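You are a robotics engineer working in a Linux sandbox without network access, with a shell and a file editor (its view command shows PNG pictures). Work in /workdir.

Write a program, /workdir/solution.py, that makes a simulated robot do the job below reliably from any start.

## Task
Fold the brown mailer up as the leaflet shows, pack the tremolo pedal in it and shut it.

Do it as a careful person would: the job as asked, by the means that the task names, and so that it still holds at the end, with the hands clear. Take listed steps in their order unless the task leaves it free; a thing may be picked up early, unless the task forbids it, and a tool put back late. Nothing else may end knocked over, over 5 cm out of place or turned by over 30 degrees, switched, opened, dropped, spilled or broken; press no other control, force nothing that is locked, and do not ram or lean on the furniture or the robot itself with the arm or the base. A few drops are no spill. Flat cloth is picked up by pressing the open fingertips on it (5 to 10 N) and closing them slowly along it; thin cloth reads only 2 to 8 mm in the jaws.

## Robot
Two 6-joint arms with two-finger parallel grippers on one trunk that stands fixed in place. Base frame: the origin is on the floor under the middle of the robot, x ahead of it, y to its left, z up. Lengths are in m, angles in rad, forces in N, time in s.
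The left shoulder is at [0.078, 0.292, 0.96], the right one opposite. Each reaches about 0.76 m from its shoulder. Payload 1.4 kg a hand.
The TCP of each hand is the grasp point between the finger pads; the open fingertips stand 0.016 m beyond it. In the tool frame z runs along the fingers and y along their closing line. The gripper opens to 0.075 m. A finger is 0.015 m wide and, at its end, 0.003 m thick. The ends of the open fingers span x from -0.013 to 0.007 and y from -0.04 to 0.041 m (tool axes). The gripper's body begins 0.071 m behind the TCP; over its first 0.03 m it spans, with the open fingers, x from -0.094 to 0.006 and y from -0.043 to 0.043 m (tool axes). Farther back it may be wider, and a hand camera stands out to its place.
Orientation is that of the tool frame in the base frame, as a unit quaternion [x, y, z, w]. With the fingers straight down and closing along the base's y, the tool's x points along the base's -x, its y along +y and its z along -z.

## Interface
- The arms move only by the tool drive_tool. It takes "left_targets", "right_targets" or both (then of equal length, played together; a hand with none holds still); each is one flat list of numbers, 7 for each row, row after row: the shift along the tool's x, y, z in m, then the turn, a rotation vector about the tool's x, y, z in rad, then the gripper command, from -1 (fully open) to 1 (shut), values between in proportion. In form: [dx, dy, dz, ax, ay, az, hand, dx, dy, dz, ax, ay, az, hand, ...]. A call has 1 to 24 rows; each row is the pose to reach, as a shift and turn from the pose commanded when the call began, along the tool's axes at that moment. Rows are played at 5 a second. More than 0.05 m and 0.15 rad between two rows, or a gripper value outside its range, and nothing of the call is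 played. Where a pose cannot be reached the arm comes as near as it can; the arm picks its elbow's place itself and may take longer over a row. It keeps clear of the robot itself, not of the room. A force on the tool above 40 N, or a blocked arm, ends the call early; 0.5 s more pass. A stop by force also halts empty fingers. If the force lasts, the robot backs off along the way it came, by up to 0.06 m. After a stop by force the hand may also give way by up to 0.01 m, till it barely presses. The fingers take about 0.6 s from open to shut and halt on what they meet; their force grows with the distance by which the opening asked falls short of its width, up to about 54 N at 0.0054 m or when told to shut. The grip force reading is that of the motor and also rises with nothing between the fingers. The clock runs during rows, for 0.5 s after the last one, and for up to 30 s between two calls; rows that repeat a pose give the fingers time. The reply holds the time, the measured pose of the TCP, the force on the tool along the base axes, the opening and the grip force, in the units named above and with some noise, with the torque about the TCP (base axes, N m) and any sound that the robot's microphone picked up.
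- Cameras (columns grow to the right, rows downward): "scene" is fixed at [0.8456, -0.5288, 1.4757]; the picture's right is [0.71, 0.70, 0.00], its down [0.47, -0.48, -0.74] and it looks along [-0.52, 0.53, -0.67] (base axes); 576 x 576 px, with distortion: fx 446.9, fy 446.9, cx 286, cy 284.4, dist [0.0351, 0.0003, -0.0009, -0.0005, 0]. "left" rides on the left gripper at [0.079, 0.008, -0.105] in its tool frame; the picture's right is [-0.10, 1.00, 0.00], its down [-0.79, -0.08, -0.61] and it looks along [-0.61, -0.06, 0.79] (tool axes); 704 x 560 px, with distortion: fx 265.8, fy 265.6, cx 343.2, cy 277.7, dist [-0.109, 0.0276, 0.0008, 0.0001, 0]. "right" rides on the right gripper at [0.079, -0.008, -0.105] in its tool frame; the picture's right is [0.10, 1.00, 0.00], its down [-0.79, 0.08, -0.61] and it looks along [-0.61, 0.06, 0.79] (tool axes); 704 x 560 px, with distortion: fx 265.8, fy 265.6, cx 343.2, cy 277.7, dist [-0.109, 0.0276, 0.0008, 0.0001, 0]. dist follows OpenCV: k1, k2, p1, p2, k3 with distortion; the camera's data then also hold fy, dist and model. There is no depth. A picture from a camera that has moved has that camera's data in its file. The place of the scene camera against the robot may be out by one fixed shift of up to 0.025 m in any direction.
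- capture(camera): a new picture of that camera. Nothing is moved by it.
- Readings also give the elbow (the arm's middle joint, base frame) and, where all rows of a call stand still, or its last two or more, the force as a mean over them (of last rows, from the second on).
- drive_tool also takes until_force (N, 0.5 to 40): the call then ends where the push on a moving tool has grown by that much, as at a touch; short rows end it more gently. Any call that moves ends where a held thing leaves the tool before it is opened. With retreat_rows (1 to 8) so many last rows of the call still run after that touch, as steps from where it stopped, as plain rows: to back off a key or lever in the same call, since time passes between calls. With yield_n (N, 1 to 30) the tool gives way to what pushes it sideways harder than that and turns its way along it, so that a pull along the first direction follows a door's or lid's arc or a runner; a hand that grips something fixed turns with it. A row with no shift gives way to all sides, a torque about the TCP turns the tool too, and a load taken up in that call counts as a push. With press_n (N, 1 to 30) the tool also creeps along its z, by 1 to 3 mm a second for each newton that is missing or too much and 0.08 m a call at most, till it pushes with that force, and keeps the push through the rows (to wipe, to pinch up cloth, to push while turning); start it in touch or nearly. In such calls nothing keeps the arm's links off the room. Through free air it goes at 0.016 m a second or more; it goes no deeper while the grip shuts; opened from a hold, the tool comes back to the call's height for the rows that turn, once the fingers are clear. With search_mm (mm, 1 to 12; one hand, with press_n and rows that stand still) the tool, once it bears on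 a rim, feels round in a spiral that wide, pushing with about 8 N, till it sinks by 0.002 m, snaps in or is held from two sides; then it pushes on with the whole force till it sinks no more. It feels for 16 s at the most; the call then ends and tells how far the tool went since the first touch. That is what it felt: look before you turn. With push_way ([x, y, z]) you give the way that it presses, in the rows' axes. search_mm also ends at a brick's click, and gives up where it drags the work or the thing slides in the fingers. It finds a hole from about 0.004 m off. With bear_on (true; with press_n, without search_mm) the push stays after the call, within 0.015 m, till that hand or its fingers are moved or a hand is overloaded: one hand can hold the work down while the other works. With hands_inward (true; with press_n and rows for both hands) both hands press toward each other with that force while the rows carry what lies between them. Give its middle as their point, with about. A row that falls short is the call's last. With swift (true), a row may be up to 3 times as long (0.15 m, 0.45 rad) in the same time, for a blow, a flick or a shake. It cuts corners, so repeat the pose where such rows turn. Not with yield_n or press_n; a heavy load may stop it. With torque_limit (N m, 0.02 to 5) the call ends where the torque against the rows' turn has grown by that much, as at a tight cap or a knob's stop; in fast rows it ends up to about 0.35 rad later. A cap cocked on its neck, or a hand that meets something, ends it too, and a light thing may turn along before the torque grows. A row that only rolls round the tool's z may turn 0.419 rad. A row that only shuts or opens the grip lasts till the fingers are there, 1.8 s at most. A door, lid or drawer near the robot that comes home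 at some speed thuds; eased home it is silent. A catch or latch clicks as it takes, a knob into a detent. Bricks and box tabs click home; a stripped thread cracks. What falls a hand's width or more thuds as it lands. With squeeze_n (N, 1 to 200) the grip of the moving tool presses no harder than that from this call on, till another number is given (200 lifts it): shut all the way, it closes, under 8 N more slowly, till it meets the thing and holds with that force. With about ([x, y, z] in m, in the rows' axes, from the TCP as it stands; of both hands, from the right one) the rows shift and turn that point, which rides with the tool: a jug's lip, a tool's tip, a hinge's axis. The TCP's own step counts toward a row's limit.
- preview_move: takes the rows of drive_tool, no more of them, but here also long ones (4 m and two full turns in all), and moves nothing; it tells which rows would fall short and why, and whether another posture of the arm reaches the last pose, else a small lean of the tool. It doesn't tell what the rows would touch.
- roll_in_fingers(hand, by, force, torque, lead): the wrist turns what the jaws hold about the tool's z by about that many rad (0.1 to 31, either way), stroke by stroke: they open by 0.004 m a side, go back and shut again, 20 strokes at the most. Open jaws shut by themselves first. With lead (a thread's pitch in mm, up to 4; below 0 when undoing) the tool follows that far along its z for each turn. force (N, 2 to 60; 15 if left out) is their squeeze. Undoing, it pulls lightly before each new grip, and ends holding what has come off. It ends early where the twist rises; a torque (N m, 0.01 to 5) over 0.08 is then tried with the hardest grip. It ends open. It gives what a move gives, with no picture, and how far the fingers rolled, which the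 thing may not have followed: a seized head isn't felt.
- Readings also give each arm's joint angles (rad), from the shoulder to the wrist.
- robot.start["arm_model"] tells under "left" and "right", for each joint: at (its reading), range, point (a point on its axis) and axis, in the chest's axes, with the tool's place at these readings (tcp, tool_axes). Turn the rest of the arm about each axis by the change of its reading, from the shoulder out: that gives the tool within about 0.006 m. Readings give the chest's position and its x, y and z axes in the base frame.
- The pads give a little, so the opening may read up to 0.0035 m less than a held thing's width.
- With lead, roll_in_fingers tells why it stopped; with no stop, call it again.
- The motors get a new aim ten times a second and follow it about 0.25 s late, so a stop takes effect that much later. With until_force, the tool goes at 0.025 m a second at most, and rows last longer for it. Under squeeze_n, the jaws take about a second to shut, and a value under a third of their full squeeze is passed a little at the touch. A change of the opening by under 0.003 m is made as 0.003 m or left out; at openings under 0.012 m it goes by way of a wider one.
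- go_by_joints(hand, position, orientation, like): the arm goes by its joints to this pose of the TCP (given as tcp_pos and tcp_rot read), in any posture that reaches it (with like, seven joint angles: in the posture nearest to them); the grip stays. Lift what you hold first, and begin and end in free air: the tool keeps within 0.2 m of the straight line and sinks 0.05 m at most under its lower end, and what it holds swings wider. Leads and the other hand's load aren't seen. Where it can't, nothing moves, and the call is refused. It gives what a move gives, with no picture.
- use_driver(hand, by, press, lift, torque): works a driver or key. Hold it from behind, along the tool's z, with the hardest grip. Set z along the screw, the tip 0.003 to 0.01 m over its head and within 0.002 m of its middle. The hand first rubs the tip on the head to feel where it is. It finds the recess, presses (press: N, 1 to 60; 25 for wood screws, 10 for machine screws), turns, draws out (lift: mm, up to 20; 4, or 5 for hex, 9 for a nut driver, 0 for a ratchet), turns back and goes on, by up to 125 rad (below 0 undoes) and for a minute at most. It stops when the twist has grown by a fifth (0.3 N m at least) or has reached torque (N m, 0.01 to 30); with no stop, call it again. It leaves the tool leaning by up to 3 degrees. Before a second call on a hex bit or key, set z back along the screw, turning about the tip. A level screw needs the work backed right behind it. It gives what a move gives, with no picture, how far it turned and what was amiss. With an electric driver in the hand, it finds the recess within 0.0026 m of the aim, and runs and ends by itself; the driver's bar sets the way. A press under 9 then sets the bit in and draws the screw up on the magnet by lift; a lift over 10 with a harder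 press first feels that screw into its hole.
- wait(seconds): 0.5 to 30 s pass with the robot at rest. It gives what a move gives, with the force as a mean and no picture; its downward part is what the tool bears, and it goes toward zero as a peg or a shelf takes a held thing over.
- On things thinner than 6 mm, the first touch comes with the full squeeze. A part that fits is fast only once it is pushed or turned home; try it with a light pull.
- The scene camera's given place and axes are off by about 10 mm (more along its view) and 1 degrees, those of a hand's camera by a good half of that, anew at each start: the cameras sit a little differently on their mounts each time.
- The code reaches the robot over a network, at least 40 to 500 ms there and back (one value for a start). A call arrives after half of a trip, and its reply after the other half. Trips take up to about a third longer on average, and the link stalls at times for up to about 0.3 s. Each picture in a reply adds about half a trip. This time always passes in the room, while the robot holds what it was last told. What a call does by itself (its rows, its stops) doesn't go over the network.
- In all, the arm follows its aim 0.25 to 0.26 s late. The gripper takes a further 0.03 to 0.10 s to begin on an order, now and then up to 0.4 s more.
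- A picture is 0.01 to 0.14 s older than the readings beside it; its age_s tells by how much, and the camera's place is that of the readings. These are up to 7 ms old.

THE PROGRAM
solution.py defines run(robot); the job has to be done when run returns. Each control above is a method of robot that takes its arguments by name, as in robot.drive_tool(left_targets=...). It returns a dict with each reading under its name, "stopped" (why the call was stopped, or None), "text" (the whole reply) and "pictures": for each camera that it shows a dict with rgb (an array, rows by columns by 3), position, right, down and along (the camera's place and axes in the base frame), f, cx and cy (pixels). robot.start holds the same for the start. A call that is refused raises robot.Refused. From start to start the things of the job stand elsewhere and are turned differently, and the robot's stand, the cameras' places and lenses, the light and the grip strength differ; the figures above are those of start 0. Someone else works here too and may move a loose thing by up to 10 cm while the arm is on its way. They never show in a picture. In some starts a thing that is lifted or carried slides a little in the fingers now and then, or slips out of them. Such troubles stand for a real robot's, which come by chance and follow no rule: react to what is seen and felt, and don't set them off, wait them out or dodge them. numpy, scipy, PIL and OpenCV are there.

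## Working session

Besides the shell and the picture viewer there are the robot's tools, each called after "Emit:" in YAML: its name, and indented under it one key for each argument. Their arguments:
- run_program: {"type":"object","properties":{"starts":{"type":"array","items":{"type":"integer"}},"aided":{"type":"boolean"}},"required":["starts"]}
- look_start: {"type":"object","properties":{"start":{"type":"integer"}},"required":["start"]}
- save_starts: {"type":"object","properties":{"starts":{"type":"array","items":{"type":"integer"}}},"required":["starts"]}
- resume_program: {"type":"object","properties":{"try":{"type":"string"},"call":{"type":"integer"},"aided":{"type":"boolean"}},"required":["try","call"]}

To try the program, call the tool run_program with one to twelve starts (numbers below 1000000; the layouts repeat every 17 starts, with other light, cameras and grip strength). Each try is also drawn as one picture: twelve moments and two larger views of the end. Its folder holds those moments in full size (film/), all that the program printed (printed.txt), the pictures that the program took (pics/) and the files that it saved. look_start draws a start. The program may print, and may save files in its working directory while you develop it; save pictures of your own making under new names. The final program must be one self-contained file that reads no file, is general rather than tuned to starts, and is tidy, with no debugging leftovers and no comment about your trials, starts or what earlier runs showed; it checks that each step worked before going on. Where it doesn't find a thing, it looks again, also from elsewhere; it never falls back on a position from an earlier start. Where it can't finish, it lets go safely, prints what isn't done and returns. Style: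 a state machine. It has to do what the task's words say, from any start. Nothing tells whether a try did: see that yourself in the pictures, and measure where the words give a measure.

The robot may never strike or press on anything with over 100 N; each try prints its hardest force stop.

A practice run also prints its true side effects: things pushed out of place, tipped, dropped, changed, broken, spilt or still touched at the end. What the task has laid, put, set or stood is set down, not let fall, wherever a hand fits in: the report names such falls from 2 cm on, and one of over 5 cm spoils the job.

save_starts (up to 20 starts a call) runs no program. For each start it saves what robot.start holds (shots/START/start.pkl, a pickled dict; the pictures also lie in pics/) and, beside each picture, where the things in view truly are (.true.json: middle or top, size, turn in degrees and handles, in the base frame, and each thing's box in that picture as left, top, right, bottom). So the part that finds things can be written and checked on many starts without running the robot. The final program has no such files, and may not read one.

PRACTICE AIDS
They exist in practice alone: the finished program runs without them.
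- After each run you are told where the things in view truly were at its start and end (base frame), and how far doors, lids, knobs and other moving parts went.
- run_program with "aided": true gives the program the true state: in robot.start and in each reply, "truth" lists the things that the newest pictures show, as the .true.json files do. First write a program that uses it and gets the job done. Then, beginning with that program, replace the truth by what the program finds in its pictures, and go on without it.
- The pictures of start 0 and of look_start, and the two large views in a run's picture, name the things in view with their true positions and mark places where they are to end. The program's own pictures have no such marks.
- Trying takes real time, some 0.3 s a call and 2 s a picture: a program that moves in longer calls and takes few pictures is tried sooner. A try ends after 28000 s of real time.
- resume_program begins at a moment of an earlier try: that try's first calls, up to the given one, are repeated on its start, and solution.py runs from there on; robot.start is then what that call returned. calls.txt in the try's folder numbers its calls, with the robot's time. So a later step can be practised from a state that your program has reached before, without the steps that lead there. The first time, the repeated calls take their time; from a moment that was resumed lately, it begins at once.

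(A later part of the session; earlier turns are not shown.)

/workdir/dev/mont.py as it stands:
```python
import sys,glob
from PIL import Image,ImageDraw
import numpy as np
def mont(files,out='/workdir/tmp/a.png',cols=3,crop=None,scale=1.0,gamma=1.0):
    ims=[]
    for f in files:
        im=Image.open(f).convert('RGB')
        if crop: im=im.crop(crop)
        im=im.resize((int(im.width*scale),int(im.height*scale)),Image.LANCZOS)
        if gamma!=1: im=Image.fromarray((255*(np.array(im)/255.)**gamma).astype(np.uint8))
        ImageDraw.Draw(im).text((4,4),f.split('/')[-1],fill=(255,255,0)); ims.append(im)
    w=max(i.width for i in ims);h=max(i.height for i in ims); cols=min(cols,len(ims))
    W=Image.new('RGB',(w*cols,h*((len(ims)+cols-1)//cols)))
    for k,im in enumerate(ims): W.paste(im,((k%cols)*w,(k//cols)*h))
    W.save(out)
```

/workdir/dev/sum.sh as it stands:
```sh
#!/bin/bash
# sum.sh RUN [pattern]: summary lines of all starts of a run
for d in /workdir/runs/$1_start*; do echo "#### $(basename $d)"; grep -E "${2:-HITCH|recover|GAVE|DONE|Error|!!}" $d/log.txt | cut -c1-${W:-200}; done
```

Emit:
run_program:
  starts: [0,3,6,11]
  aided: true

```text
start 0: the program ran to its end; ended at 979 s after 369 calls; force stops 0; side effects: pedal box lid is still touched; pedal box flap is still touched; picture: runs/079_start0/film.png
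truly, at the start (base frame, m): brown mailer middle [0.336, 0.086, 0.741], turned -75.0 degrees; tremolo pedal middle [0.665, -0.064, 0.756], turned 35.0 degrees; brown mailer inside top [0.34, 0.087, 0.743], turned -75.0 degrees; brown mailer left outer wall middle [0.307, 0.194, 0.741], turned to -0.0 degrees (shut 90.0, open 0.0); brown mailer left wall top middle [0.298, 0.225, 0.741], turned to -0.0 degrees (shut 90.0, open 0.0); brown mailer left front ear middle [0.239, 0.162, 0.741], turned to -0.0 degrees (shut 90.0, open 0.0); brown mailer left inner wall middle [0.29, 0.256, 0.741], turned to -0.0 degrees (shut 90.0, open 0.0); brown mailer left back ear middle [0.381, 0.202, 0.741], turned to 0.0 degrees (shut 90.0, open 0.0); brown mailer front wall middle [0.264, 0.066, 0.741], turned to 0.0 degrees (shut 90.0, open 0.0); brown mailer back wall middle [0.409, 0.106, 0.741], turned to -0.0 degrees (shut 90.0, open 0.0); brown mailer left lid wing middle [0.456, 0.215, 0.741], turned to 0.0 degrees (shut 90.0, open 0.0); brown mailer lid middle [0.481, 0.125, 0.741], turned to -0.0 degrees (shut 90.0, open 0.0); brown mailer right front ear middle [0.292, -0.03, 0.741], turned to -0.0 degrees (shut 90.0, open 0.0); brown mailer right outer wall middle [0.366, -0.023, 0.741], turned to -0.0 degrees (shut 90.0, open 0.0); brown mailer right back ear middle [0.434, 0.009, 0.741], turned to 0.0 degrees (shut 90.0, open 0.0); brown mailer right wall top middle [0.375, -0.054, 0.741], turned to -0.0 degrees (shut 90.0, open 0.0)
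truly, at the end (base frame, m): brown mailer middle [0.422, -0.099, 0.773], turned -174.0 degrees; tremolo pedal middle [0.454, -0.124, 0.776], turned 6.0 degrees; brown mailer inside top [0.423, -0.103, 0.773], turned -174.0 degrees; brown mailer tuck flap middle [0.45, -0.161, 0.883], turned to 131.5 degrees (shut 90.0, open 0.0); brown mailer lid middle [0.445, -0.173, 0.852], turned to 7.4 degrees (shut 90.0, open 0.0); brown mailer right lid wing middle [0.359, -0.169, 0.872], turned to 42.0 degrees (shut 90.0, open 0.0); tremolo rate knob middle [0.433, -0.134, 0.8], turned to 140.0 degrees (shut 0.0, open 270.0); brown mailer right wall top middle [0.356, -0.128, 0.841], turned to 88.9 degrees (shut 90.0, open 0.0); brown mailer back wall middle [0.43, -0.153, 0.783], turned to 89.6 degrees (shut 90.0, open 0.0); brown mailer left lid wing middle [0.514, -0.145, 0.844], turned to 90.0 degrees (shut 90.0, open 0.0); brown mailer right outer wall middle [0.347, -0.118, 0.816], turned to 89.5 degrees (shut 90.0, open 0.0); brown mailer front wall middle [0.427, -0.066, 0.816], turned to 90.3 degrees (shut 90.0, open 0.0); brown mailer right front ear middle [0.349, -0.093, 0.823], turned to 89.4 degrees (shut 90.0, open 0.0); brown mailer left wall top middle [0.513, -0.11, 0.812], turned to 91.3 degrees (shut 90.0, open 0.0); brown mailer left inner wall middle [0.503, -0.101, 0.786], turned to 88.3 degrees (shut 90.0, open 0.0); brown mailer left outer wall middle [0.51, -0.1, 0.785], turned to 89.5 degrees (shut 90.0, open 0.0)
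truly, parts that move: brown mailer left outer wall turns from 90 (shut) to 0 (open) degrees: -0 at the start, -0 to 90.5 on the way, 89.5 at the end; brown mailer left wall top turns from 90 (shut) to 0 (open) degrees: -0 at the start, -0.2 to 98.9 on the way, 91.3 at the end; brown mailer left front ear turns from 90 (shut) to 0 (open) degrees: -0 at the start, -39.1 to 163.7 on the way, 89.4 at the end; brown mailer left inner wall turns from 90 (shut) to 0 (open) degrees: -0 at the start, -0 to 111.2 on the way, 88.3 at the end; brown mailer left back ear turns from 90 (shut) to 0 (open) degrees: 0 at the start, -30.2 to 168.3 on the way, 89.4 at the end; brown mailer front wall turns from 90 (shut) to 0 (open) degrees: 0 at the start, 0 to 149.5 on the way, 90.3 at the end; brown mailer back wall turns from 90 (shut) to 0 (open) degrees: -0 at the start, -0 to 147.5 on the way, 89.6 at the end; brown mailer left lid wing turns from 90 (shut) to 0 (open) degrees: 0 at the start, -8.9 to 136.5 on the way, 90 at the end

start 3: the program ran to its end; ended at 948 s after 365 calls; force stops 0; side effects: none; picture: runs/079_start3/film.png
truly, at the start (base frame, m): brown mailer middle [0.25, 0.147, 0.741], turned -33.0 degrees; tremolo pedal middle [0.524, -0.054, 0.756], turned -23.0 degrees; brown mailer inside top [0.252, 0.151, 0.743], turned -33.0 degrees; brown mailer lid middle [0.33, 0.273, 0.741], turned to -0.0 degrees (shut 90.0, open 0.0); brown mailer back wall middle [0.29, 0.211, 0.741], turned to -0.0 degrees (shut 90.0, open 0.0); brown mailer left lid wing middle [0.252, 0.323, 0.741], turned to 0.0 degrees (shut 90.0, open 0.0); brown mailer left back ear middle [0.205, 0.264, 0.741], turned to 0.0 degrees (shut 90.0, open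 0.0); brown mailer tuck flap middle [0.368, 0.332, 0.741], turned to -0.0 degrees (shut 90.0, open 0.0); brown mailer right lid wing middle [0.408, 0.223, 0.741], turned to 0.0 degrees (shut 90.0, open 0.0); brown mailer right back ear middle [0.374, 0.156, 0.741], turned to 0.0 degrees (shut 90.0, open 0.0); brown mailer left outer wall middle [0.155, 0.208, 0.741], turned to -0.0 degrees (shut 90.0, open 0.0); brown mailer right outer wall middle [0.344, 0.087, 0.741], turned to -0.0 degrees (shut 90.0, open 0.0); brown mailer front wall middle [0.209, 0.084, 0.741], turned to 0.0 degrees (shut 90.0, open 0.0); brown mailer right wall top middle [0.372, 0.069, 0.741], turned to -0.0 degrees (shut 90.0, open 0.0); brown mailer left front ear middle [0.126, 0.139, 0.741], turned to -0.0 degrees (shut 90.0, open 0.0); brown mailer right front ear middle [0.294, 0.031, 0.741], turned to -0.0 degrees (shut 90.0, open 0.0)
truly, at the end (base frame, m): brown mailer left wall top middle [0.41, 0.096, 0.8], turned to 82.6 degrees (shut 90.0, open 0.0); brown mailer right wall top middle [0.41, -0.064, 0.8], turned to 87.7 degrees (shut 90.0, open 0.0); brown mailer left outer wall middle [0.41, 0.099, 0.771], turned to 89.6 degrees (shut 90.0, open 0.0); brown mailer right outer wall middle [0.41, -0.068, 0.771], turned to 89.5 degrees (shut 90.0, open 0.0); brown mailer left lid wing middle [0.411, 0.088, 0.777], turned to 89.9 degrees (shut 90.0, open 0.0); brown mailer left inner wall middle [0.41, 0.092, 0.772], turned to 96.7 degrees (shut 90.0, open 0.0); brown mailer right lid wing middle [0.411, -0.056, 0.777], turned to 90.2 degrees (shut 90.0, open 0.0); brown mailer left front ear middle [0.383, 0.096, 0.769], turned to 89.4 degrees (shut 90.0, open 0.0); brown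 mailer right inner wall middle [0.41, -0.061, 0.772], turned to 91.5 degrees (shut 90.0, open 0.0); brown mailer right front ear middle [0.383, -0.064, 0.769], turned to 89.4 degrees (shut 90.0, open 0.0); brown mailer lid middle [0.41, 0.016, 0.798], turned to 91.0 degrees (shut 90.0, open 0.0); brown mailer back wall middle [0.455, 0.016, 0.771], turned to 91.3 degrees (shut 90.0, open 0.0); brown mailer tuck flap middle [0.366, 0.016, 0.77], turned to 88.6 degrees (shut 90.0, open 0.0); brown mailer front wall middle [0.363, 0.016, 0.77], turned to 89.1 degrees (shut 90.0, open 0.0); mailer leaflet middle [0.624, 0.351, 0.873], turned -57.0 degrees; green mini plug middle [0.655, -0.027, 0.754], turned -45.0 degrees
truly, parts that move: brown mailer lid turns from 90 (shut) to 0 (open) degrees: -0 at the start, -7.4 to 91.5 on the way, 91 at the end; brown mailer back wall turns from 90 (shut) to 0 (open) degrees: -0 at the start, -0.1 to 150.3 on the way, 91.3 at the end; brown mailer left lid wing turns from 90 (shut) to 0 (open) degrees: 0 at the start, -8.1 to 134.1 on the way, 89.9 at the end; brown mailer left back ear turns from 90 (shut) to 0 (open) degrees: 0 at the start, -42.2 to 168.9 on the way, 89.4 at the end; brown mailer tuck flap turns from 90 (shut) to 0 (open) degrees: -0 at the start, -0.2 to 133.3 on the way, 88.6 at the end; brown mailer right lid wing turns from 90 (shut) to 0 (open) degrees: 0 at the start, -9.2 to 135.8 on the way, 90.2 at the end; brown mailer right back ear turns from 90 (shut) to 0 (open) degrees: 0 at the start, -42.2 to 170.6 on the way, 89.4 at the end; brown mailer left outer wall turns from 90 (shut) to 0 (open) degrees: -0 at the start, -0 to 90.6 on the way, 89.6 at the end

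start 6: the program ran to its end; ended at 781 s after 346 calls; force stops 1, the hardest at 40 N; side effects: pedal box lid is still touched; pedal box flap is still touched; picture: runs/079_start6/film.png
truly, at the start (base frame, m): brown mailer middle [0.429, 0.17, 0.741], turned -67.0 degrees; tremolo pedal middle [0.464, -0.172, 0.756], turned 69.0 degrees; brown mailer inside top [0.433, 0.172, 0.743], turned -67.0 degrees; brown mailer left outer wall middle [0.385, 0.273, 0.741], turned to -0.0 degrees (shut 90.0, open 0.0); brown mailer left front ear middle [0.322, 0.232, 0.741], turned to -0.0 degrees (shut 90.0, open 0.0); brown mailer left wall top middle [0.372, 0.303, 0.741], turned to -0.0 degrees (shut 90.0, open 0.0); brown mailer left inner wall middle [0.359, 0.332, 0.741], turned to -0.0 degrees (shut 90.0, open 0.0); brown mailer left back ear middle [0.457, 0.291, 0.741], turned to 0.0 degrees (shut 90.0, open 0.0); brown mailer front wall middle [0.36, 0.14, 0.741], turned to 0.0 degrees (shut 90.0, open 0.0); brown mailer back wall middle [0.499, 0.2, 0.741], turned to -0.0 degrees (shut 90.0, open 0.0); brown mailer left lid wing middle [0.529, 0.315, 0.741], turned to 0.0 degrees (shut 90.0, open 0.0); brown mailer right front ear middle [0.401, 0.049, 0.741], turned to -0.0 degrees (shut 90.0, open 0.0); brown mailer lid middle [0.567, 0.23, 0.741], turned to -0.0 degrees (shut 90.0, open 0.0); brown mailer right outer wall middle [0.474, 0.067, 0.741], turned to -0.0 degrees (shut 90.0, open 0.0); brown mailer right back ear middle [0.537, 0.108, 0.741], turned to 0.0 degrees (shut 90.0, open 0.0); brown mailer right wall top middle [0.487, 0.037, 0.741], turned to -0.0 degrees (shut 90.0, open 0.0)
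truly, at the end (base frame, m): brown mailer middle [0.434, -0.141, 0.741], turned -168.0 degrees; tremolo pedal middle [0.433, -0.138, 0.759], turned 6.0 degrees; brown mailer inside top [0.435, -0.145, 0.743], turned -168.0 degrees; brown mailer tuck flap middle [0.437, -0.154, 0.87], turned to 123.7 degrees (shut 90.0, open 0.0); brown mailer lid middle [0.443, -0.18, 0.844], turned to 10.3 degrees (shut 90.0, open 0.0); brown mailer right lid wing middle [0.368, -0.175, 0.84], turned to 89.5 degrees (shut 90.0, open 0.0); brown mailer left lid wing middle [0.508, -0.144, 0.84], turned to 90.3 degrees (shut 90.0, open 0.0); tremolo rate knob middle [0.407, -0.14, 0.78], turned to 140.0 degrees (shut 0.0, open 270.0); brown mailer right wall top middle [0.356, -0.158, 0.8], turned to 82.0 degrees (shut 90.0, open 0.0); tremolo footswitch middle [0.461, -0.133, 0.781], slid to -0.0 (shut 0.0, open 0.003); brown mailer back wall middle [0.444, -0.187, 0.771], turned to 89.3 degrees (shut 90.0, open 0.0); brown mailer right inner wall middle [0.36, -0.157, 0.772], turned to 97.2 degrees (shut 90.0, open 0.0); brown mailer right back ear middle [0.362, -0.184, 0.769], turned to 89.4 degrees (shut 90.0, open 0.0); brown mailer right outer wall middle [0.353, -0.159, 0.771], turned to 89.6 degrees (shut 90.0, open 0.0); brown mailer left wall top middle [0.512, -0.124, 0.8], turned to 80.4 degrees (shut 90.0, open 0.0); brown mailer front wall middle [0.424, -0.096, 0.77], turned to 90.5 degrees (shut 90.0, open 0.0)
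truly, parts that move: brown mailer left outer wall turns from 90 (shut) to 0 (open) degrees: -0 at the start, -0 to 90.5 on the way, 89.6 at the end; brown mailer left front ear turns from 90 (shut) to 0 (open) degrees: -0 at the start, -29.4 to 163.9 on the way, 89.4 at the end; brown mailer left wall top turns from 90 (shut) to 0 (open) degrees: -0 at the start, -0.1 to 98.7 on the way, 80.4 at the end; brown mailer left inner wall turns from 90 (shut) to 0 (open) degrees: -0 at the start, -0 to 100.7 on the way, 98.7 at the end; brown mailer left back ear turns from 90 (shut) to 0 (open) degrees: 0 at the start, -31.2 to 169.7 on the way, 89.4 at the end; brown mailer front wall turns from 90 (shut) to 0 (open) degrees: 0 at the start, 0 to 147.3 on the way, 90.5 at the end; brown mailer back wall turns from 90 (shut) to 0 (open) degrees: -0 at the start, -0 to 147.7 on the way, 89.3 at the end; brown mailer left lid wing turns from 90 (shut) to 0 (open) degrees: 0 at the start, -9.7 to 135.6 on the way, 90.3 at the end

start 11: the program ran to its end; ended at 84 s after 43 calls; force stops 0; side effects: none; picture: runs/079_start11/film.png
truly, at the start (base frame, m): brown mailer middle [0.332, 0.119, 0.741], turned -58.0 degrees; tremolo pedal middle [0.581, -0.078, 0.756], turned -48.0 degrees; brown mailer inside top [0.335, 0.121, 0.743], turned -58.0 degrees; brown mailer left back ear middle [0.342, 0.243, 0.741], turned to 0.0 degrees (shut 90.0, open 0.0); brown mailer left outer wall middle [0.273, 0.214, 0.741], turned to -0.0 degrees (shut 90.0, open 0.0); brown mailer left wall top middle [0.255, 0.242, 0.741], turned to -0.0 degrees (shut 90.0, open 0.0); brown mailer left inner wall middle [0.239, 0.268, 0.741], turned to -0.0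 degrees (shut 90.0, open 0.0); brown mailer left lid wing middle [0.409, 0.276, 0.741], turned to 0.0 degrees (shut 90.0, open 0.0); brown mailer back wall middle [0.396, 0.159, 0.741], turned to -0.0 degrees (shut 90.0, open 0.0); brown mailer left front ear middle [0.216, 0.164, 0.741], turned to -0.0 degrees (shut 90.0, open 0.0); brown mailer lid middle [0.459, 0.198, 0.741], turned to -0.0 degrees (shut 90.0, open 0.0); brown mailer front wall middle [0.268, 0.079, 0.741], turned to 0.0 degrees (shut 90.0, open 0.0); brown mailer tuck flap middle [0.518, 0.235, 0.741], turned to -0.0 degrees (shut 90.0, open 0.0); brown mailer right back ear middle [0.448, 0.073, 0.741], turned to 0.0 degrees (shut 90.0, open 0.0); brown mailer right lid wing middle [0.508, 0.119, 0.741], turned to 0.0 degrees (shut 90.0, open 0.0); brown mailer right outer wall middle [0.392, 0.023, 0.741], turned to -0.0 degrees (shut 90.0, open 0.0)
truly, at the end (base frame, m): brown mailer middle [0.332, 0.119, 0.741], turned -58.0 degrees; tremolo pedal middle [0.581, -0.078, 0.756], turned -48.0 degrees; brown mailer inside top [0.335, 0.121, 0.743], turned -58.0 degrees; brown mailer right inner wall middle [0.425, -0.031, 0.741], turned to -0.0 degrees (shut 90.0, open 0.0); brown mailer left inner wall middle [0.239, 0.268, 0.741], turned to -0.0 degrees (shut 90.0, open 0.0); brown mailer right wall top middle [0.409, -0.004, 0.741], turned to -0.0 degrees (shut 90.0, open 0.0); brown mailer left wall top middle [0.255, 0.242, 0.741], turned to -0.0 degrees (shut 90.0, open 0.0); brown mailer right outer wall middle [0.392, 0.023, 0.741], turned to -0.0 degrees (shut 90.0, open 0.0); brown mailer left outer wall middle [0.273, 0.214, 0.741], turned to -0.0 degrees (shut 90.0, open 0.0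); tremolo rate knob middle [0.564, -0.058, 0.777], turned to 140.0 degrees (shut 0.0, open 270.0); brown mailer right back ear middle [0.448, 0.073, 0.741], turned to 0.0 degrees (shut 90.0, open 0.0); brown mailer left front ear middle [0.216, 0.164, 0.741], turned to -0.0 degrees (shut 90.0, open 0.0); brown mailer right front ear middle [0.322, -0.005, 0.741], turned to -0.0 degrees (shut 90.0, open 0.0); brown mailer left back ear middle [0.342, 0.243, 0.741], turned to 0.0 degrees (shut 90.0, open 0.0); tremolo footswitch middle [0.601, -0.097, 0.778], slid to -0.0 (shut 0.0, open 0.003); brown mailer right lid wing middle [0.508, 0.119, 0.741], turned to 0.0 degrees (shut 90.0, open 0.0)
truly, parts that move: brown mailer left back ear turns from 90 (shut) to 0 (open) degrees: 0 at the start, 0 to 0 on the way, 0 at the end; brown mailer left outer wall turns from 90 (shut) to 0 (open) degrees: -0 at the start, -0 to -0 on the way, -0 at the end; brown mailer left wall top turns from 90 (shut) to 0 (open) degrees: -0 at the start, -0 to -0 on the way, -0 at the end; brown mailer left inner wall turns from 90 (shut) to 0 (open) degrees: -0 at the start, -0 to -0 on the way, -0 at the end; brown mailer left lid wing turns from 90 (shut) to 0 (open) degrees: 0 at the start, 0 to 0 on the way, 0 at the end; brown mailer back wall turns from 90 (shut) to 0 (open) degrees: -0 at the start, -0 to -0 on the way, -0 at the end; brown mailer left front ear turns from 90 (shut) to 0 (open) degrees: -0 at the start, -0 to -0 on the way, -0 at the end; brown mailer lid turns from 90 (shut) to 0 (open) degrees: -0 at the start, -0 to -0 on the way, -0 at the end
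```

```bash
cd /workdir/dev; W=170 ./sum.sh 079 'HITCH|recover|GAVE|DONE|Error|!!|look|calib n|pedal (True|False)|grasp' | head -150
```

```text
#### 079_start0
   calib n9 misfit 1.0 max 1.2 gauge [-4.2, 3.6, 1.3] at [332.0, 90.0, 16.0] 8s
   pedal True 69 0.76 true [0.665, -0.064, 0.756] 35.0 tilt 0 err [0.3, 2.3, -0.6]
   grasp -54 (40, 0)
   pedal True 146 0.91 true [0.665, -0.064, 0.756] 35.0 tilt 0 err [1.7, 8.1, -0.7]
!!!! HITCH clear pedal the pedal is not in the hand
23 recover: R[256,-239,109] F[1,0,0] w0 
24 recover: L[83,-172,115] F[0,1,0] w0 
   look#0 401 0.97 err [-0.9, 0.6, 0.1]  2.0s
== recovered call 28 t=71 
   pedal False 69 0.51 true [0.577, -0.106, 0.756] 36.0 tilt 0 err [19.6, 104.0, -1.7]
   pedal True 205 0.67 true [0.577, -0.106, 0.756] 36.0 tilt 0 err [-0.5, 1.5, -2.9]
   grasp -56 (32, 0)
   pedal True 140 0.92 true [0.577, -0.106, 0.756] 36.0 tilt 0 err [-1.4, 8.6, 0.2]
   pedal True 53 0.82 true [0.608, -0.195, 0.756] 11.0 tilt 0 err [27.2, 16.5, -86.4]
   look#1 336 0.99 err [-0.2, 1.1, 0.1]  1.3s
   look#2 436 0.97 err [-0.7, 0.3, -0.4]  1.9s
   look#3 429 0.97 err [-0.7, 0.9, -0.3]  1.2s
   calib n18 misfit 1.4 max 2.3 gauge [-4.1, 7.8, 1.1] at [376.0, 69.0, 11.0] 15s
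   look#4 304 0.97 err [2.2, -0.3, 0.4] lw21/22 1.2s
   look#5 457 0.93 err [0.5, -0.6, 0.3] lbe-14/-14 B88/87 rbe-14/-14 1.5s
!!!! HITCH start front wall the front wall was missed
123 recover: L[-8,-174,182] F[1,0,1] w0 box[2,-3,0,1,1] 
124 recover: R[-113,-173,115] F[0,0,-1] w22 box[5,-2,1,0,0] F11
   look#6 387 0.86 err [0.6, -0.1, 0.4] F3/11 B79/76 1.3s
== recovered call 128 t=340 lbe-14 F11 B76 lw22 rbe-14
   look#7 444 0.95 err [0.6, 0.0, 0.3] F51/51 1.2s
   look#8 369 0.94 err [0.0, -0.4, 0.5] lfe-19/-20 F89/89 rfe-19/-20 1.3s
   look#9 328 0.91 err [-1.4, -0.4, 0.7]  1.0s
   look#10 282 0.91 err [0.0, -1.9, -0.0] B67/67 rfe90/95 rbe90/99 1.2s
   look#11 386 0.92 err [0.6, 0.3, 0.6] rfe90/95 ro30/30 rbe90/99 rt28/44 ri24/8 1.2s
   look#12 440 0.99 err [0.7, 0.4, 0.4] B86/88 rfe90/95 rbe90/99 rt29/44 ri25/8 1.1s
   !! heard: click
   look#13 381 0.96 err [1.9, -1.0, -0.4] ro90/90 rt85/93 ri95/87 1.1s
   look#14 323 0.92 err [0.8, -1.4, 0.5] rt85/93 ri95/87 0.7s
   look#15 322 0.96 err [0.7, -1.5, -0.0] rt85/92 ri95/87 0.6s
   look#16 409 0.99 err [0.1, 1.1, -0.1] lw-4/-4 rt85/92 ri95/87 0.6s
   look#17 300 0.96 err [-0.2, -0.8, 0.0] lfe89/95 lbe89/97 B89/88 0.7s
   look#18 364 0.94 err [-1.0, -0.3, 0.0] lo31/31 lt29/43 lfe89/95 li21/8 lbe89/97 1.3s
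   !! heard: click
   look#19 292 0.89 err [0.2, -1.7, 0.5] lo88/90 lt85/93 li95/87 0.7s
   look#20 367 0.93 err [1.1, -0.7, 0.4] lt85/93 li95/87 0.8s
   pedal True 50 0.76 true [0.608, -0.195, 0.756] 11.0 tilt 0 err [27.3, 19.7, -88.2]
   grasp -166 (12, 10)
   pedal False 58 0.39 true [0.608, -0.195, 0.756] 11.0 tilt 0 err [27.3, 19.7, -88.2]
!!!! HITCH pack pedal the pedal is no longer where it was seen
272 recover: L[-1,-174,115] F[0,1,0] w26 
273 recover: R[184,-213,108] F[2,0,-1] w72 
   look#21 345 0.95 err [0.5, 0.6, 0.6] lt85/93 li95/87 0.8s
== recovered call 277 t=740 lo90 lt93 lfe90 li87 lbe90 F90 B89 lw-3 rfe89 ro90 rbe89 rt86 ri93
   pedal True 54 0.79 true [0.608, -0.195, 0.756] 11.0 tilt 0 err [27.2, 19.8, -85.4]
   grasp 17 (32, -18)
   pedal True 87 0.64 true [0.608, -0.195, 0.756] 11.0 tilt 0 err [-3.7, 2.8, 0.9]
   grasp -77 (32, 0)
   pedal True 142 0.95 true [0.608, -0.195, 0.756] 11.0 tilt 0 err [0.1, 11.1, 0.2]
   look#22 312 0.92 err [0.6, -1.1, -0.2] lt85/92 li95/87 T3/0 0.7s
   look#23 333 0.95 err [1.0, -0.5, 0.5] lt85/92 li95/87 0.6s
   look#24 293 0.98 err [-0.5, 1.3, 0.2] lt85/92 li95/87 lw95/91 0.6s
   look#25 364 0.94 err [1.4, -0.9, 0.4] lt85/92 li95/87 0.6s
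   look#26 314 0.95 err [1.6, -1.3, 0.5] lt85/92 li95/87 0.5s
   look#27 320 0.92 err [0.9, -1.7, 0.0] lt85/92 li95/87 L5/2 rw90/50 0.8s
!!!! HITCH lid the mailer was not found
343 recover: L[1,-174,115] F[-1,-1,0] w22 box[-7,-107,-82,27,36] 
344 recover: R[0,-171,115] F[0,0,0] w42 box[-7,-108,-82,27,36] 
!!!! in recover the mailer was not found
== recovered call 349 t=924 lo90 lt91 lfe89 li88 lbe89 F90 B90 lw90 L7 rfe89 ro90 rbe89 rt89 ri90 rw42 T132
!!!! HITCH tuck the front wall is not between the fingers
353 recover: R[-1,-171,115] F[-1,1,0] w42 box[-6,-109,-82,26,35] 
354 recover: L[-47,-174,113] F[0,0,0] w0 box[-5,-109,-82,26,35] 
!!!! in recover the mailer was not found
== recovered call 359 t=952 lo90 lt91 lfe89 li88 lbe89 F90 B90 lw90 L7 rfe89 ro90 rbe89 rt89 ri90 rw42 T132
!!!! HITCH tuck the front wall is not between the fingers
363 recover: g2 R[-1,-172,114] F[0,0,-1] w42 box[-4,-111,-82,25,33] 
364 recover: L[-47,-174,113] F[-1,1,0] w0 box[-4,-111,-83,24,33] 
!!!! in recover the mailer was not found
== recovered call 369 t=979 lo90 lt91 lfe89 li88 lbe89 F90 B90 lw90 L7 rfe89 ro90 rbe89 rt89 ri90 rw42 T132
GAVE UP
#### 079_start11
   calib n9 misfit 0.6 max 0.8 gauge [-3.6, -3.1, -1.0] at [328.0, 116.0, 31.0] 8s
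   pedal False 61 0.50 true [0.581, -0.078, 0.756] -48.0 tilt 0 err [35.0, -11.2, -41.0]
   pedal False 138 0.51 true [0.581, -0.078, 0.756] -48.0 tilt 0 err [35.0, -11.2, -41.0]
   pedal False 24 0.60 true [0.581, -0.078, 0.756] -48.0 tilt 0 err [35.0, -11.2, -41.0]
   pedal False 141 0.58 true [0.581, -0.078, 0.756] -48.0 tilt 0 err [35.0, -11.2, -41.0]
   pedal False 62 0.50 true [0.581, -0.078, 0.756] -48.0 tilt 0 err [35.0, -11.2, -41.0]
   pedal False 151 0.54 true [0.581, -0.078, 0.756] -48.0 tilt 0 err [35.0, -11.2, -41.0]
!!!! HITCH clear pedal the pedal was not found
25 recover: L[93,-174,114] F[1,0,0] w0 
26 recover: R[-41,-381,172] F[-1,0,1] w75 
   look#0 546 1.00 err [-0.2, 0.4, 0.1]  1.8s
== recovered call 30 t=59 
   pedal False 56 0.51 true [0.581, -0.078, 0.756] -48.0 tilt 0 err [35.0, -11.2, -41.0]
   pedal False 141 0.51 true [0.581, -0.078, 0.756] -48.0 tilt 0 err [35.0, -11.2, -41.0]
   pedal True 58 0.65 true [0.581, -0.078, 0.756] -48.0 tilt 0 err [-5.3, 3.3, -1.7]
   grasp -141 (32, 10)
   pedal False 80 0.50 true [0.581, -0.078, 0.756] -48.0 tilt 0 err [-5.3, 3.3, -1.7]
!!!! HITCH clear pedal the pedal is no longer where it was seen
38 recover: L[-1,-174,116] F[1,0,1] w0 
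39 recover: R[92,-264,112] F[1,-1,0] w72 
   look#1 548 0.99 err [0.1, 1.0, 0.2]  1.1s
== recovered call 43 t=84 
GAVE UP
#### 079_start3
   calib n8 misfit 0.7 max 1.1 gauge [9.7, 5.5, 1.1] at [260.0, 152.0, 58.0] 6s
   pedal False 61 0.53 true [0.524, -0.054, 0.756] -23.0 tilt 0 err [51.7, 23.5, -68.1]
   pedal False 61 0.50 true [0.524, -0.054, 0.756] -23.0 tilt 0 err [51.7, 23.5, -68.1]
   pedal False 53 0.58 true [0.524, -0.054, 0.756] -23.0 tilt 0 err [51.7, 23.5, -68.1]
   pedal True 113 0.69 true [0.524, -0.054, 0.756] -23.0 tilt 0 err [2.1, 2.3, -0.3]
   grasp -112 (32, 0)
   pedal True 132 0.87 true [0.524, -0.054, 0.756] -23.0 tilt 0 err [-0.2, 8.6, -0.1]
   pedal False 72 0.53 true [0.595, -0.188, 0.756] 10.0 tilt 0 err [0.9, 9.0, 0.9]
   pedal False 135 0.58 true [0.595, -0.188, 0.756] 10.0 tilt 0 err [0.9, 9.0, 0.9]
   pedal True 144 0.86 true [0.595, -0.188, 0.756] 10.0 tilt 0 err [2.9, 4.8, 0.1]
   look#0 238 0.98 err [-0.2, -0.2, 0.1]  1.1s
   look#1 554 0.99 err [-1.2, -2.0, -0.1]  1.7s
   look#2 543 1.00 err [-0.4, -2.0, 0.0]  1.2s
   look#3 534 1.00 err [-0.8, -1.4, -0.3]  1.4s
!!!! HITCH place blank the blank would not slide into place
70 recover: L[-1,-174,114] F[1,0,0] w0 box[-4,5,4,0,1] 
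71 recover: R[0,-175,115] F[1,0,0] w0 box[-4,5,4,0,1] 
   look#4 538 1.00 err [0.3, -1.3, -0.4]  1.3s
== recovered call 75 t=180 
   look#5 533 0.99 err [0.4, -1.4, -0.3]  1.4s
   look#6 534 1.00 err [-0.1, -1.9, 0.1]  1.3s
   look#7 532 0.99 err [0.2, -1.2, -0.1]  1.2s
   calib n19 misfit 1.4 max 2.4 gauge [12.1, 5.5, 0.8] at [382.0, 61.0, 13.0] 16s
   look#8 291 0.98 err [0.9, -0.3, -0.1] lw23/23 1.2s
   look#9 585 0.96 err [-1.0, -0.9, -0.5] B89/89 lbe-21/-21 rbe-19/-21 1.4s
!!!! HITCH start front wall the front wall was missed
156 recover: L[-9,-174,180] F[1,0,0] w0 box[11,1,2,0,0] 
157 recover: R[-113,-174,116] F[-1,1,-1] w0 box[11,1,2,0,0] 
   look#10 467 0.88 err [-0.5, -0.8, -0.3] B80/76 T3/0 1.1s
== recovered call 161 t=406 B76 lw23 lbe-20 rbe-20
   !! stopped in row 8 (right hand): the held thing left the tool; the commanded pose is now the measured one
   look#11 515 0.94 err [-1.5, -0.8, -0.4] T4/0 F51/50 1.1s
   look#12 434 0.97 err [-0.6, -0.4, -0.5] T4/0 F89/89 lfe-19/-21 rfe-19/-21 1.3s
   look#13 344 0.98 err [-0.8, -0.9, -0.1]  0.7s
   look#14 271 0.98 err [0.5, -0.8, -0.4] B68/69 rbe90/98 rfe89/94 1.2s
   look#15 370 0.96 err [-0.5, -0.9, -0.1] rbe90/98 ro28/28 rt41/38 rfe89/94 ri11/15 1.0s
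   look#16 411 0.94 err [0.0, -1.1, -0.1] B89/90 rbe90/98 rfe90/94 ri11/15 0.7s
   !! heard: click
   look#17 249 1.00 err [-1.2, -0.6, 0.2] ro90/90 rt85/91 ri95/88 1.0s
   look#18 289 0.94 err [-0.4, -2.5, -0.5] rt85/91 ri95/88 0.9s
   look#19 304 0.89 err [-1.2, -1.8, -0.6] T3/0 rt85/91 ri95/88 0.7s
   look#20 393 0.94 err [0.2, 0.0, 0.4] lw-13/-3 rt85/91 ri95/88 0.7s
   look#21 270 0.90 err [0.1, -0.1, 0.5] B89/88 lw-14/-3 lbe89/169 rt85/88 lfe90/94 ri95/91 0.8s
   look#22 338 0.87 err [-1.6, -1.1, -0.2] lw-11/-3 lbe89/97 lo29/28 rt85/88 lfe90/94 ri95/91 lt37/38 li14/16 1.1s
   !! heard: click
   look#23 239 0.89 err [0.8, -1.2, 0.7] lw-11/-3 lo89/90 rt85/88 ri95/91 lt85/83 li95/97 1.0s
   look#24 415 0.92 err [0.5, -1.7, 0.4] rt85/88 ri95/91 0.8s
   pedal False 66 0.55 true [0.595, -0.188, 0.756] 10.0 tilt 0 err [-0.5, 6.1, 0.4]
```

```bash
cd /workdir; ls -lt --full-time tmp/ck | head -75 | awk '{print substr($7,1,8),$9}' | sed 's/_.*//' | sort | tr '\n' ';'; echo; for s in 0 3 6 11; do ls --full-time runs/079_start$s | awk '{print substr($7,1,8),$9}' | grep -E 'log.txt|film$' | tr '\n' ' '; ls runs/079_start$s/pics | grep -c png; done; grep '^==' runs/079_start3/log.txt | cut -d' ' -f2-8 | sed 's/ [a-zA-Z]*-\?[0-9]\+\b//g' | tr '\n' ';'
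```

```text
 ;15:38:33 63.2;15:38:37 58.8;15:38:43 70.8;15:39:35 84.3;15:39:35 88.1;15:39:52 103.9;15:41:11 137.4;15:41:19 140.6;15:41:25 149.1;15:42:51 179.9;15:43:12 185.4;15:43:40 209.4;15:44:12 222.1;15:44:19 217.1;15:44:46 245.1;15:45:42 262.7;15:46:18 285.0;15:46:31 295.9;15:46:49 297.8;15:47:40 321.0;15:47:58 340.0;15:48:14 337.4;15:49:33 379.5;15:50:00 371.9;15:50:47 381.6;15:51:06 406.5;15:51:18 424.2;15:52:44 410.7;15:52:50 451.8;15:54:02 476.2;15:54:21 496.6;15:55:18 453.8;15:55:53 467.7;15:56:11 509.2;15:57:12 547.6;15:59:20 528.9;15:59:24 556.3;15:59:31 580.9;16:00:00 573.0;16:01:48 576.5;16:02:20 624.9;16:03:01 641.9;16:03:44 604.6;16:04:01 636.9;16:05:34 632.7;16:05:57 644.0;16:06:15 669.7;16:06:58 675.4;16:07:03 706.7;16:08:25 698.5;16:08:30 702.9;16:08:52 709.7;16:09:00 717.3;16:09:18 739.4;16:09:47 739.5;16:10:32 735.5;16:11:24 748.6;16:11:26 770.2;16:11:28 787.2;16:11:55 784.4;16:13:09 780.8;16:13:11 814.9;16:13:21 825.0;16:13:41 828.3;16:15:00 853.2;16:15:31 867.2;16:15:33 858.3;16:16:34 873.1;16:17:20 897.5;16:18:23 912.5;16:19:33 923.8;16:20:11 947.5;16:21:10 952.0;16:22:40 979.2;
16:24:09 film 16:22:40 log.txt 110
16:21:04 film 16:20:11 log.txt 109
16:14:26 film 16:13:09 log.txt 101
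15:39:47 film 15:39:35 log.txt 27
survey call t=41 ;clear pedal call t=88 ;recovered call t=180 ;place blank call t=222 ;measure call t=285 ;open way call t=321;back wall call t=372;recovered call t=406;start front wall call t=452;front wall call t=497;right ears call t=548;right side up call t=581;right side locked call t=625;change hands call t=642;left ears call t=707;left side up call t=739;left side locked call t=770;free box call t=784;pack pedal call t=825;left wing call t=853;free box again call t=867;right wing call t=898;tuck call t=912;lid call t=948;
```

```bash
cd /workdir; grep -E 'HITCH|GAVE|DONE|!!|look#(2[5-9]|3)[0-9]* |pedal (True|False)|grasp' runs/079_start3/log.txt | tail -14 | cut -c1-150; echo; grep -E 'HITCH|GAVE|DONE|!!|calib n|pedal (True|False)|grasp' runs/079_start6/log.txt | cut -c1-170; nproc; uptime
```

```text
   pedal False 66 0.55 true [0.595, -0.188, 0.756] 10.0 tilt 0 err [-0.5, 6.1, 0.4]
   pedal False 129 0.55 true [0.595, -0.188, 0.756] 10.0 tilt 0 err [-0.5, 6.1, 0.4]
   pedal True 152 0.84 true [0.595, -0.188, 0.756] 10.0 tilt 0 err [2.8, 2.9, 0.9]
   grasp -78 (32, 0)
   pedal True 122 0.81 true [0.595, -0.188, 0.756] 10.0 tilt 0 err [1.4, 7.0, 0.5]
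   look#25 366 0.92 err [-0.2, -1.1, 0.3] rt85/88 ri95/91 0.6s
   look#26 304 0.92 err [-0.2, -0.5, 0.4] rt85/88 ri95/91 0.5s
   look#27 210 0.89 err [-0.4, 1.5, -0.1] lw91/90 rt85/88 ri95/91 0.8s
   look#28 430 0.92 err [0.2, -0.8, 0.2] rt85/88 ri95/91 0.8s
   look#29 206 0.94 err [0.2, -1.1, -0.4] rt85/88 ri95/91 0.8s
   look#30 218 0.91 err [0.3, -3.2, -0.3] rw90/90 ri95/91 0.9s
   !! stopped in row 12 (right hand): the held thing left the tool; the commanded pose is now the measured one
   look#31 465 0.90 err [-1.2, -3.1, -0.1] L96/91 T81/89 ri95/92 0.6s
DONE

   calib n8 misfit 1.1 max 1.8 gauge [-23.8, 12.6, 2.9] at [405.0, 183.0, 26.0] 7s
   pedal False 87 0.54 true [0.464, -0.172, 0.756] 69.0 tilt 0 err [60.6, 80.0, 18.1]
   pedal True 146 0.66 true [0.464, -0.172, 0.756] 69.0 tilt 0 err [0.8, -1.4, -1.7]
   grasp -20 (32, 0)
   pedal True 104 0.67 true [0.464, -0.172, 0.756] 69.0 tilt 0 err [-2.1, 1.6, -1.7]
   grasp -20 (32, 0)
   pedal True 122 0.85 true [0.464, -0.172, 0.756] 69.0 tilt 0 err [-3.7, 4.6, -0.6]
   pedal True 144 0.85 true [0.62, -0.178, 0.756] 9.0 tilt 0 err [-0.4, 1.6, -0.6]
!!!! HITCH place blank the blank would not slide into place
   calib n19 misfit 1.4 max 3.0 gauge [-19.2, 15.9, 2.9] at [390.0, 74.0, 13.0] 15s
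   !! heard: click
   !! stopped in row 15 (right hand): the force on the tool passed its limit at 40 N (the readings are from after the stop); the commanded pose is now the measured one
!!!! HITCH left ears a move was stopped: stopped in row 15 (right hand): the force on the tool passed its limit at 40 N (the readings are from after the stop); the comman
   !! heard: click
   pedal True 152 0.82 true [0.62, -0.178, 0.756] 9.0 tilt 0 err [0.1, 3.3, -0.3]
   grasp -78 (32, 0)
   pedal True 124 0.83 true [0.62, -0.178, 0.756] 9.0 tilt 0 err [3.9, 5.1, -0.0]
   !! stopped in row 14 (right hand): the held thing left the tool; the commanded pose is now the measured one
DONE
2
 16:24:38 up  9:52,  0 users,  load average: 0.00, 0.01, 0.06
```

```bash
cd /workdir; f() { awk -v a="$2" -v b="$3" '$0~a{p=1} p{print} p&&$0~b{exit}' runs/079_start$1/log.txt | cut -c1-${4:-150}; }; f 0 '^== right wing' 'HITCH'; echo; f 6 '^== right wing' 'DONE'; echo; f 3 '^== right wing' 'DONE'; echo; f 0 'fold_wing.*R\[' '^== right wing'
```

```text
== right wing call 324 t=858 lo90 lt92 lfe89 li87 lbe89 F90 B91 lw90 rfe89 ro90 rbe89 rt86 ri94 rw50
325 bend_tuck: R[47,-37,178] F[-1,0,1] w40 box[-1,2,0,0,0] 
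326 bend_tuck: g54 R[47,-38,177] F[2,0,3] w2 box[-1,2,0,0,0] L-1
327 bend_tuck: g54 R[37,-39,158] F[-2,-2,2] w2 box[0,2,0,0,0] L-7 T81
328 bend_tuck: R[0,-58,202] F[1,0,0] w30 box[0,2,0,0,0] L0 T40
== tuck call 329 t=873 lo90 lt92 lfe89 li87 lbe89 F90 B90 lw90 rfe89 ro90 rbe89 rt86 ri94 rw50 T40
330 fold_tuck: R[32,-20,191] F[0,0,0] w20 box[0,2,0,0,0] 
331 fold_tuck: R[43,-23,117] F[-2,0,2] w37 box[0,2,0,0,0] L6 T132
332 release_fr: L[-48,31,43] F[0,0,1] w22 box[0,2,0,0,0] 
333 let_go: L[-46,78,100] F[0,0,-1] w22 box[0,2,0,0,0] 
334 release_fr: L[-29,166,110] F[-2,1,0] w22 box[0,2,0,0,0] 
335 close_lid: g6 R[16,-21,107] F[4,-4,12] w32 box[-7,2,-1,0,0] B91 L23 rt89 ri90 rw47 T151
336 close_lid: g2 R[9,-20,69] F[2,-1,32] w42 box[-40,2,-1,15,12] rw43 T136
337 close_lid: g2 R[-20,-60,135] F[-2,-2,-2] w42 box[-53,-56,3,8,45] L2 T133
338 rest: R[-1,-170,115] F[-2,1,0] w42 L[1,174,115] F[-2,0,1] w22 box[-8,-107,-82,27,37] L7
!!!! HITCH lid the mailer was not found

== right wing call 326 t=736 lo90 lfe89 lt80 li99 lbe89 F90 B89 lw90 rfe89 ro90 rbe89 rt82 ri97 rw90
327 bend_tuck: R[45,-40,172] F[1,1,0] w40 
328 bend_tuck: g60 R[45,-41,170] F[0,-1,0] w2 
329 bend_tuck: g60 R[38,-43,156] F[-2,-1,2] w2 L-4 T77
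330 bend_tuck: R[-1,-61,198] F[0,1,0] w30 L1 T37
== tuck call 331 t=749 lo90 lfe89 lt80 li99 lbe89 F90 B90 lw90 rfe89 ro90 rbe89 rt82 ri97 rw90 T37
332 fold_tuck: R[33,-22,187] F[1,-1,2] w19 T44
333 fold_tuck: R[44,-27,111] F[0,1,3] w36 L5 T138
334 release_fr: L[-48,29,43] F[-1,0,-1] w22 
335 let_go: L[-49,77,100] F[0,0,0] w22 
336 release_fr: L[-31,164,109] F[-2,0,0] w22 
337 close_lid: g5 R[3,-27,91] F[1,-2,7] w32 box[-16,-1,-1,0,0] B91 L34 T146
338 close_lid: g6 R[14,-24,59] F[6,-2,18] w45 box[-21,-1,-2,0,0] L26
339 close_lid: g2 R[-21,-64,130] F[0,-1,-3] w44 box[-40,-69,2,14,23] L4 T132
   !! stopped in row 14 (right hand): the held thing left the tool; the commanded pose is now the measured one
341 rest: R[-4,-173,115] F[0,2,1] w44 L[1,174,116] F[-2,0,0] w22 box[8,-146,-74,0,1] L10 T124
   look#30 251 0.85 err [1.9, 0.3, 0.3] lt85/80 li95/99 L104/10 T89/124 3.6s
== lid call 346 t=781 lo90 lfe89 lt80 li99 lbe89 F90 B89 lw90 rfe89 L10 ro90 rbe89 rt82 ri97 rw90 T124
DONE

== right wing call 346 t=898 B89 lw90 lbe89 rw90 rbe89 lo90 ro90 F90 rt88 lfe89 rfe89 ri91 lt83 li97
347 bend_tuck: R[44,-38,179] F[-1,0,1] w40 box[0,3,0,0,0] 
348 bend_tuck: g50 R[46,-38,178] F[2,-1,3] w2 box[0,3,0,0,0] 
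349 bend_tuck: g51 R[38,-38,157] F[-2,-2,2] w2 box[1,3,0,0,0] L-7 T82
350 bend_tuck: R[0,-59,202] F[1,1,0] w30 box[1,3,0,0,1] L-1 T40
== tuck call 351 t=912 B89 lw90 lbe89 T40 rw90 rbe89 lo90 ro90 F90 rt88 lfe89 rfe89 ri91 lt83 li97
352 fold_tuck: R[31,-21,191] F[0,0,1] w20 box[1,3,0,0,0] 
353 fold_tuck: R[45,-25,118] F[1,1,3] w34 box[1,3,0,0,0] L5 T132
354 release_fr: L[-46,36,43] F[0,0,1] w22 box[1,3,0,0,0] B91 rt88
355 let_go: L[-46,81,102] F[1,0,-1] w22 box[1,3,0,0,0] 
356 release_fr: L[-32,163,108] F[-1,1,0] w22 box[1,3,0,0,0] 
   !! stopped in row 12 (right hand): the held thing left the tool; the commanded pose is now the measured one
358 close_lid: g4 R[-8,-23,85] F[2,0,3] w32 box[-3,3,-2,0,0] L60 T129
359 close_lid: R[-14,-26,57] F[1,1,19] w44 box[-4,3,-2,0,0] L92 T88
360 close_lid: R[-22,-62,136] F[0,0,-1] w44 box[-4,3,-2,0,0] 
361 rest: R[-2,-174,114] F[-2,-1,0] w44 L[1,175,116] F[-2,0,0] w22 box[-4,3,-2,0,0] 
   look#31 465 0.90 err [-1.2, -3.1, -0.1] L96/91 T81/89 ri95/92 0.6s
== lid call 365 t=948 L91 B91 lw90 lbe89 T89 rw90 rbe89 lo90 ro90 F89 rt88 lfe89 rfe89 ri92 lt83 li97
DONE
awk: warning: escape sequence `\[' treated as plain `['
awk: cmd. line:1: (FILENAME=runs/079_start0/log.txt FNR=1) fatal: invalid regexp: unbalanced [: /fold_wing.*R[/
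```

```bash
cd /workdir/dev; python3 -c "
from mont import *
f=sorted(glob.glob('/workdir/runs/079_start11/pics/*.png'),key=lambda s:int(s.split('/')[-1].split('_')[0])); print([x.split('/')[-1] for x in f])
"; ls /workdir/runs/079_start6/film
```

```text
['000_scene.png', '000_left.png', '000_right.png', '002_left.png', '003_right.png', '005_scene.png', '008_left.png', '009_right.png', '010_scene.png', '012_left.png', '013_right.png', '016_left.png', '017_right.png', '021_right.png', '022_scene.png', '024_right.png', '025_scene.png', '027_right.png', '028_scene.png', '033_left.png', '034_right.png', '038_right.png', '039_scene.png', '041_right.png', '044_right.png', '049_left.png', '050_right.png']
00_0s.png
01_39s.png
02_77s.png
03_121s.png
04_185s.png
05_268s.png
06_402s.png
07_485s.png
08_603s.png
09_682s.png
10_734s.png
11_781s.png
```

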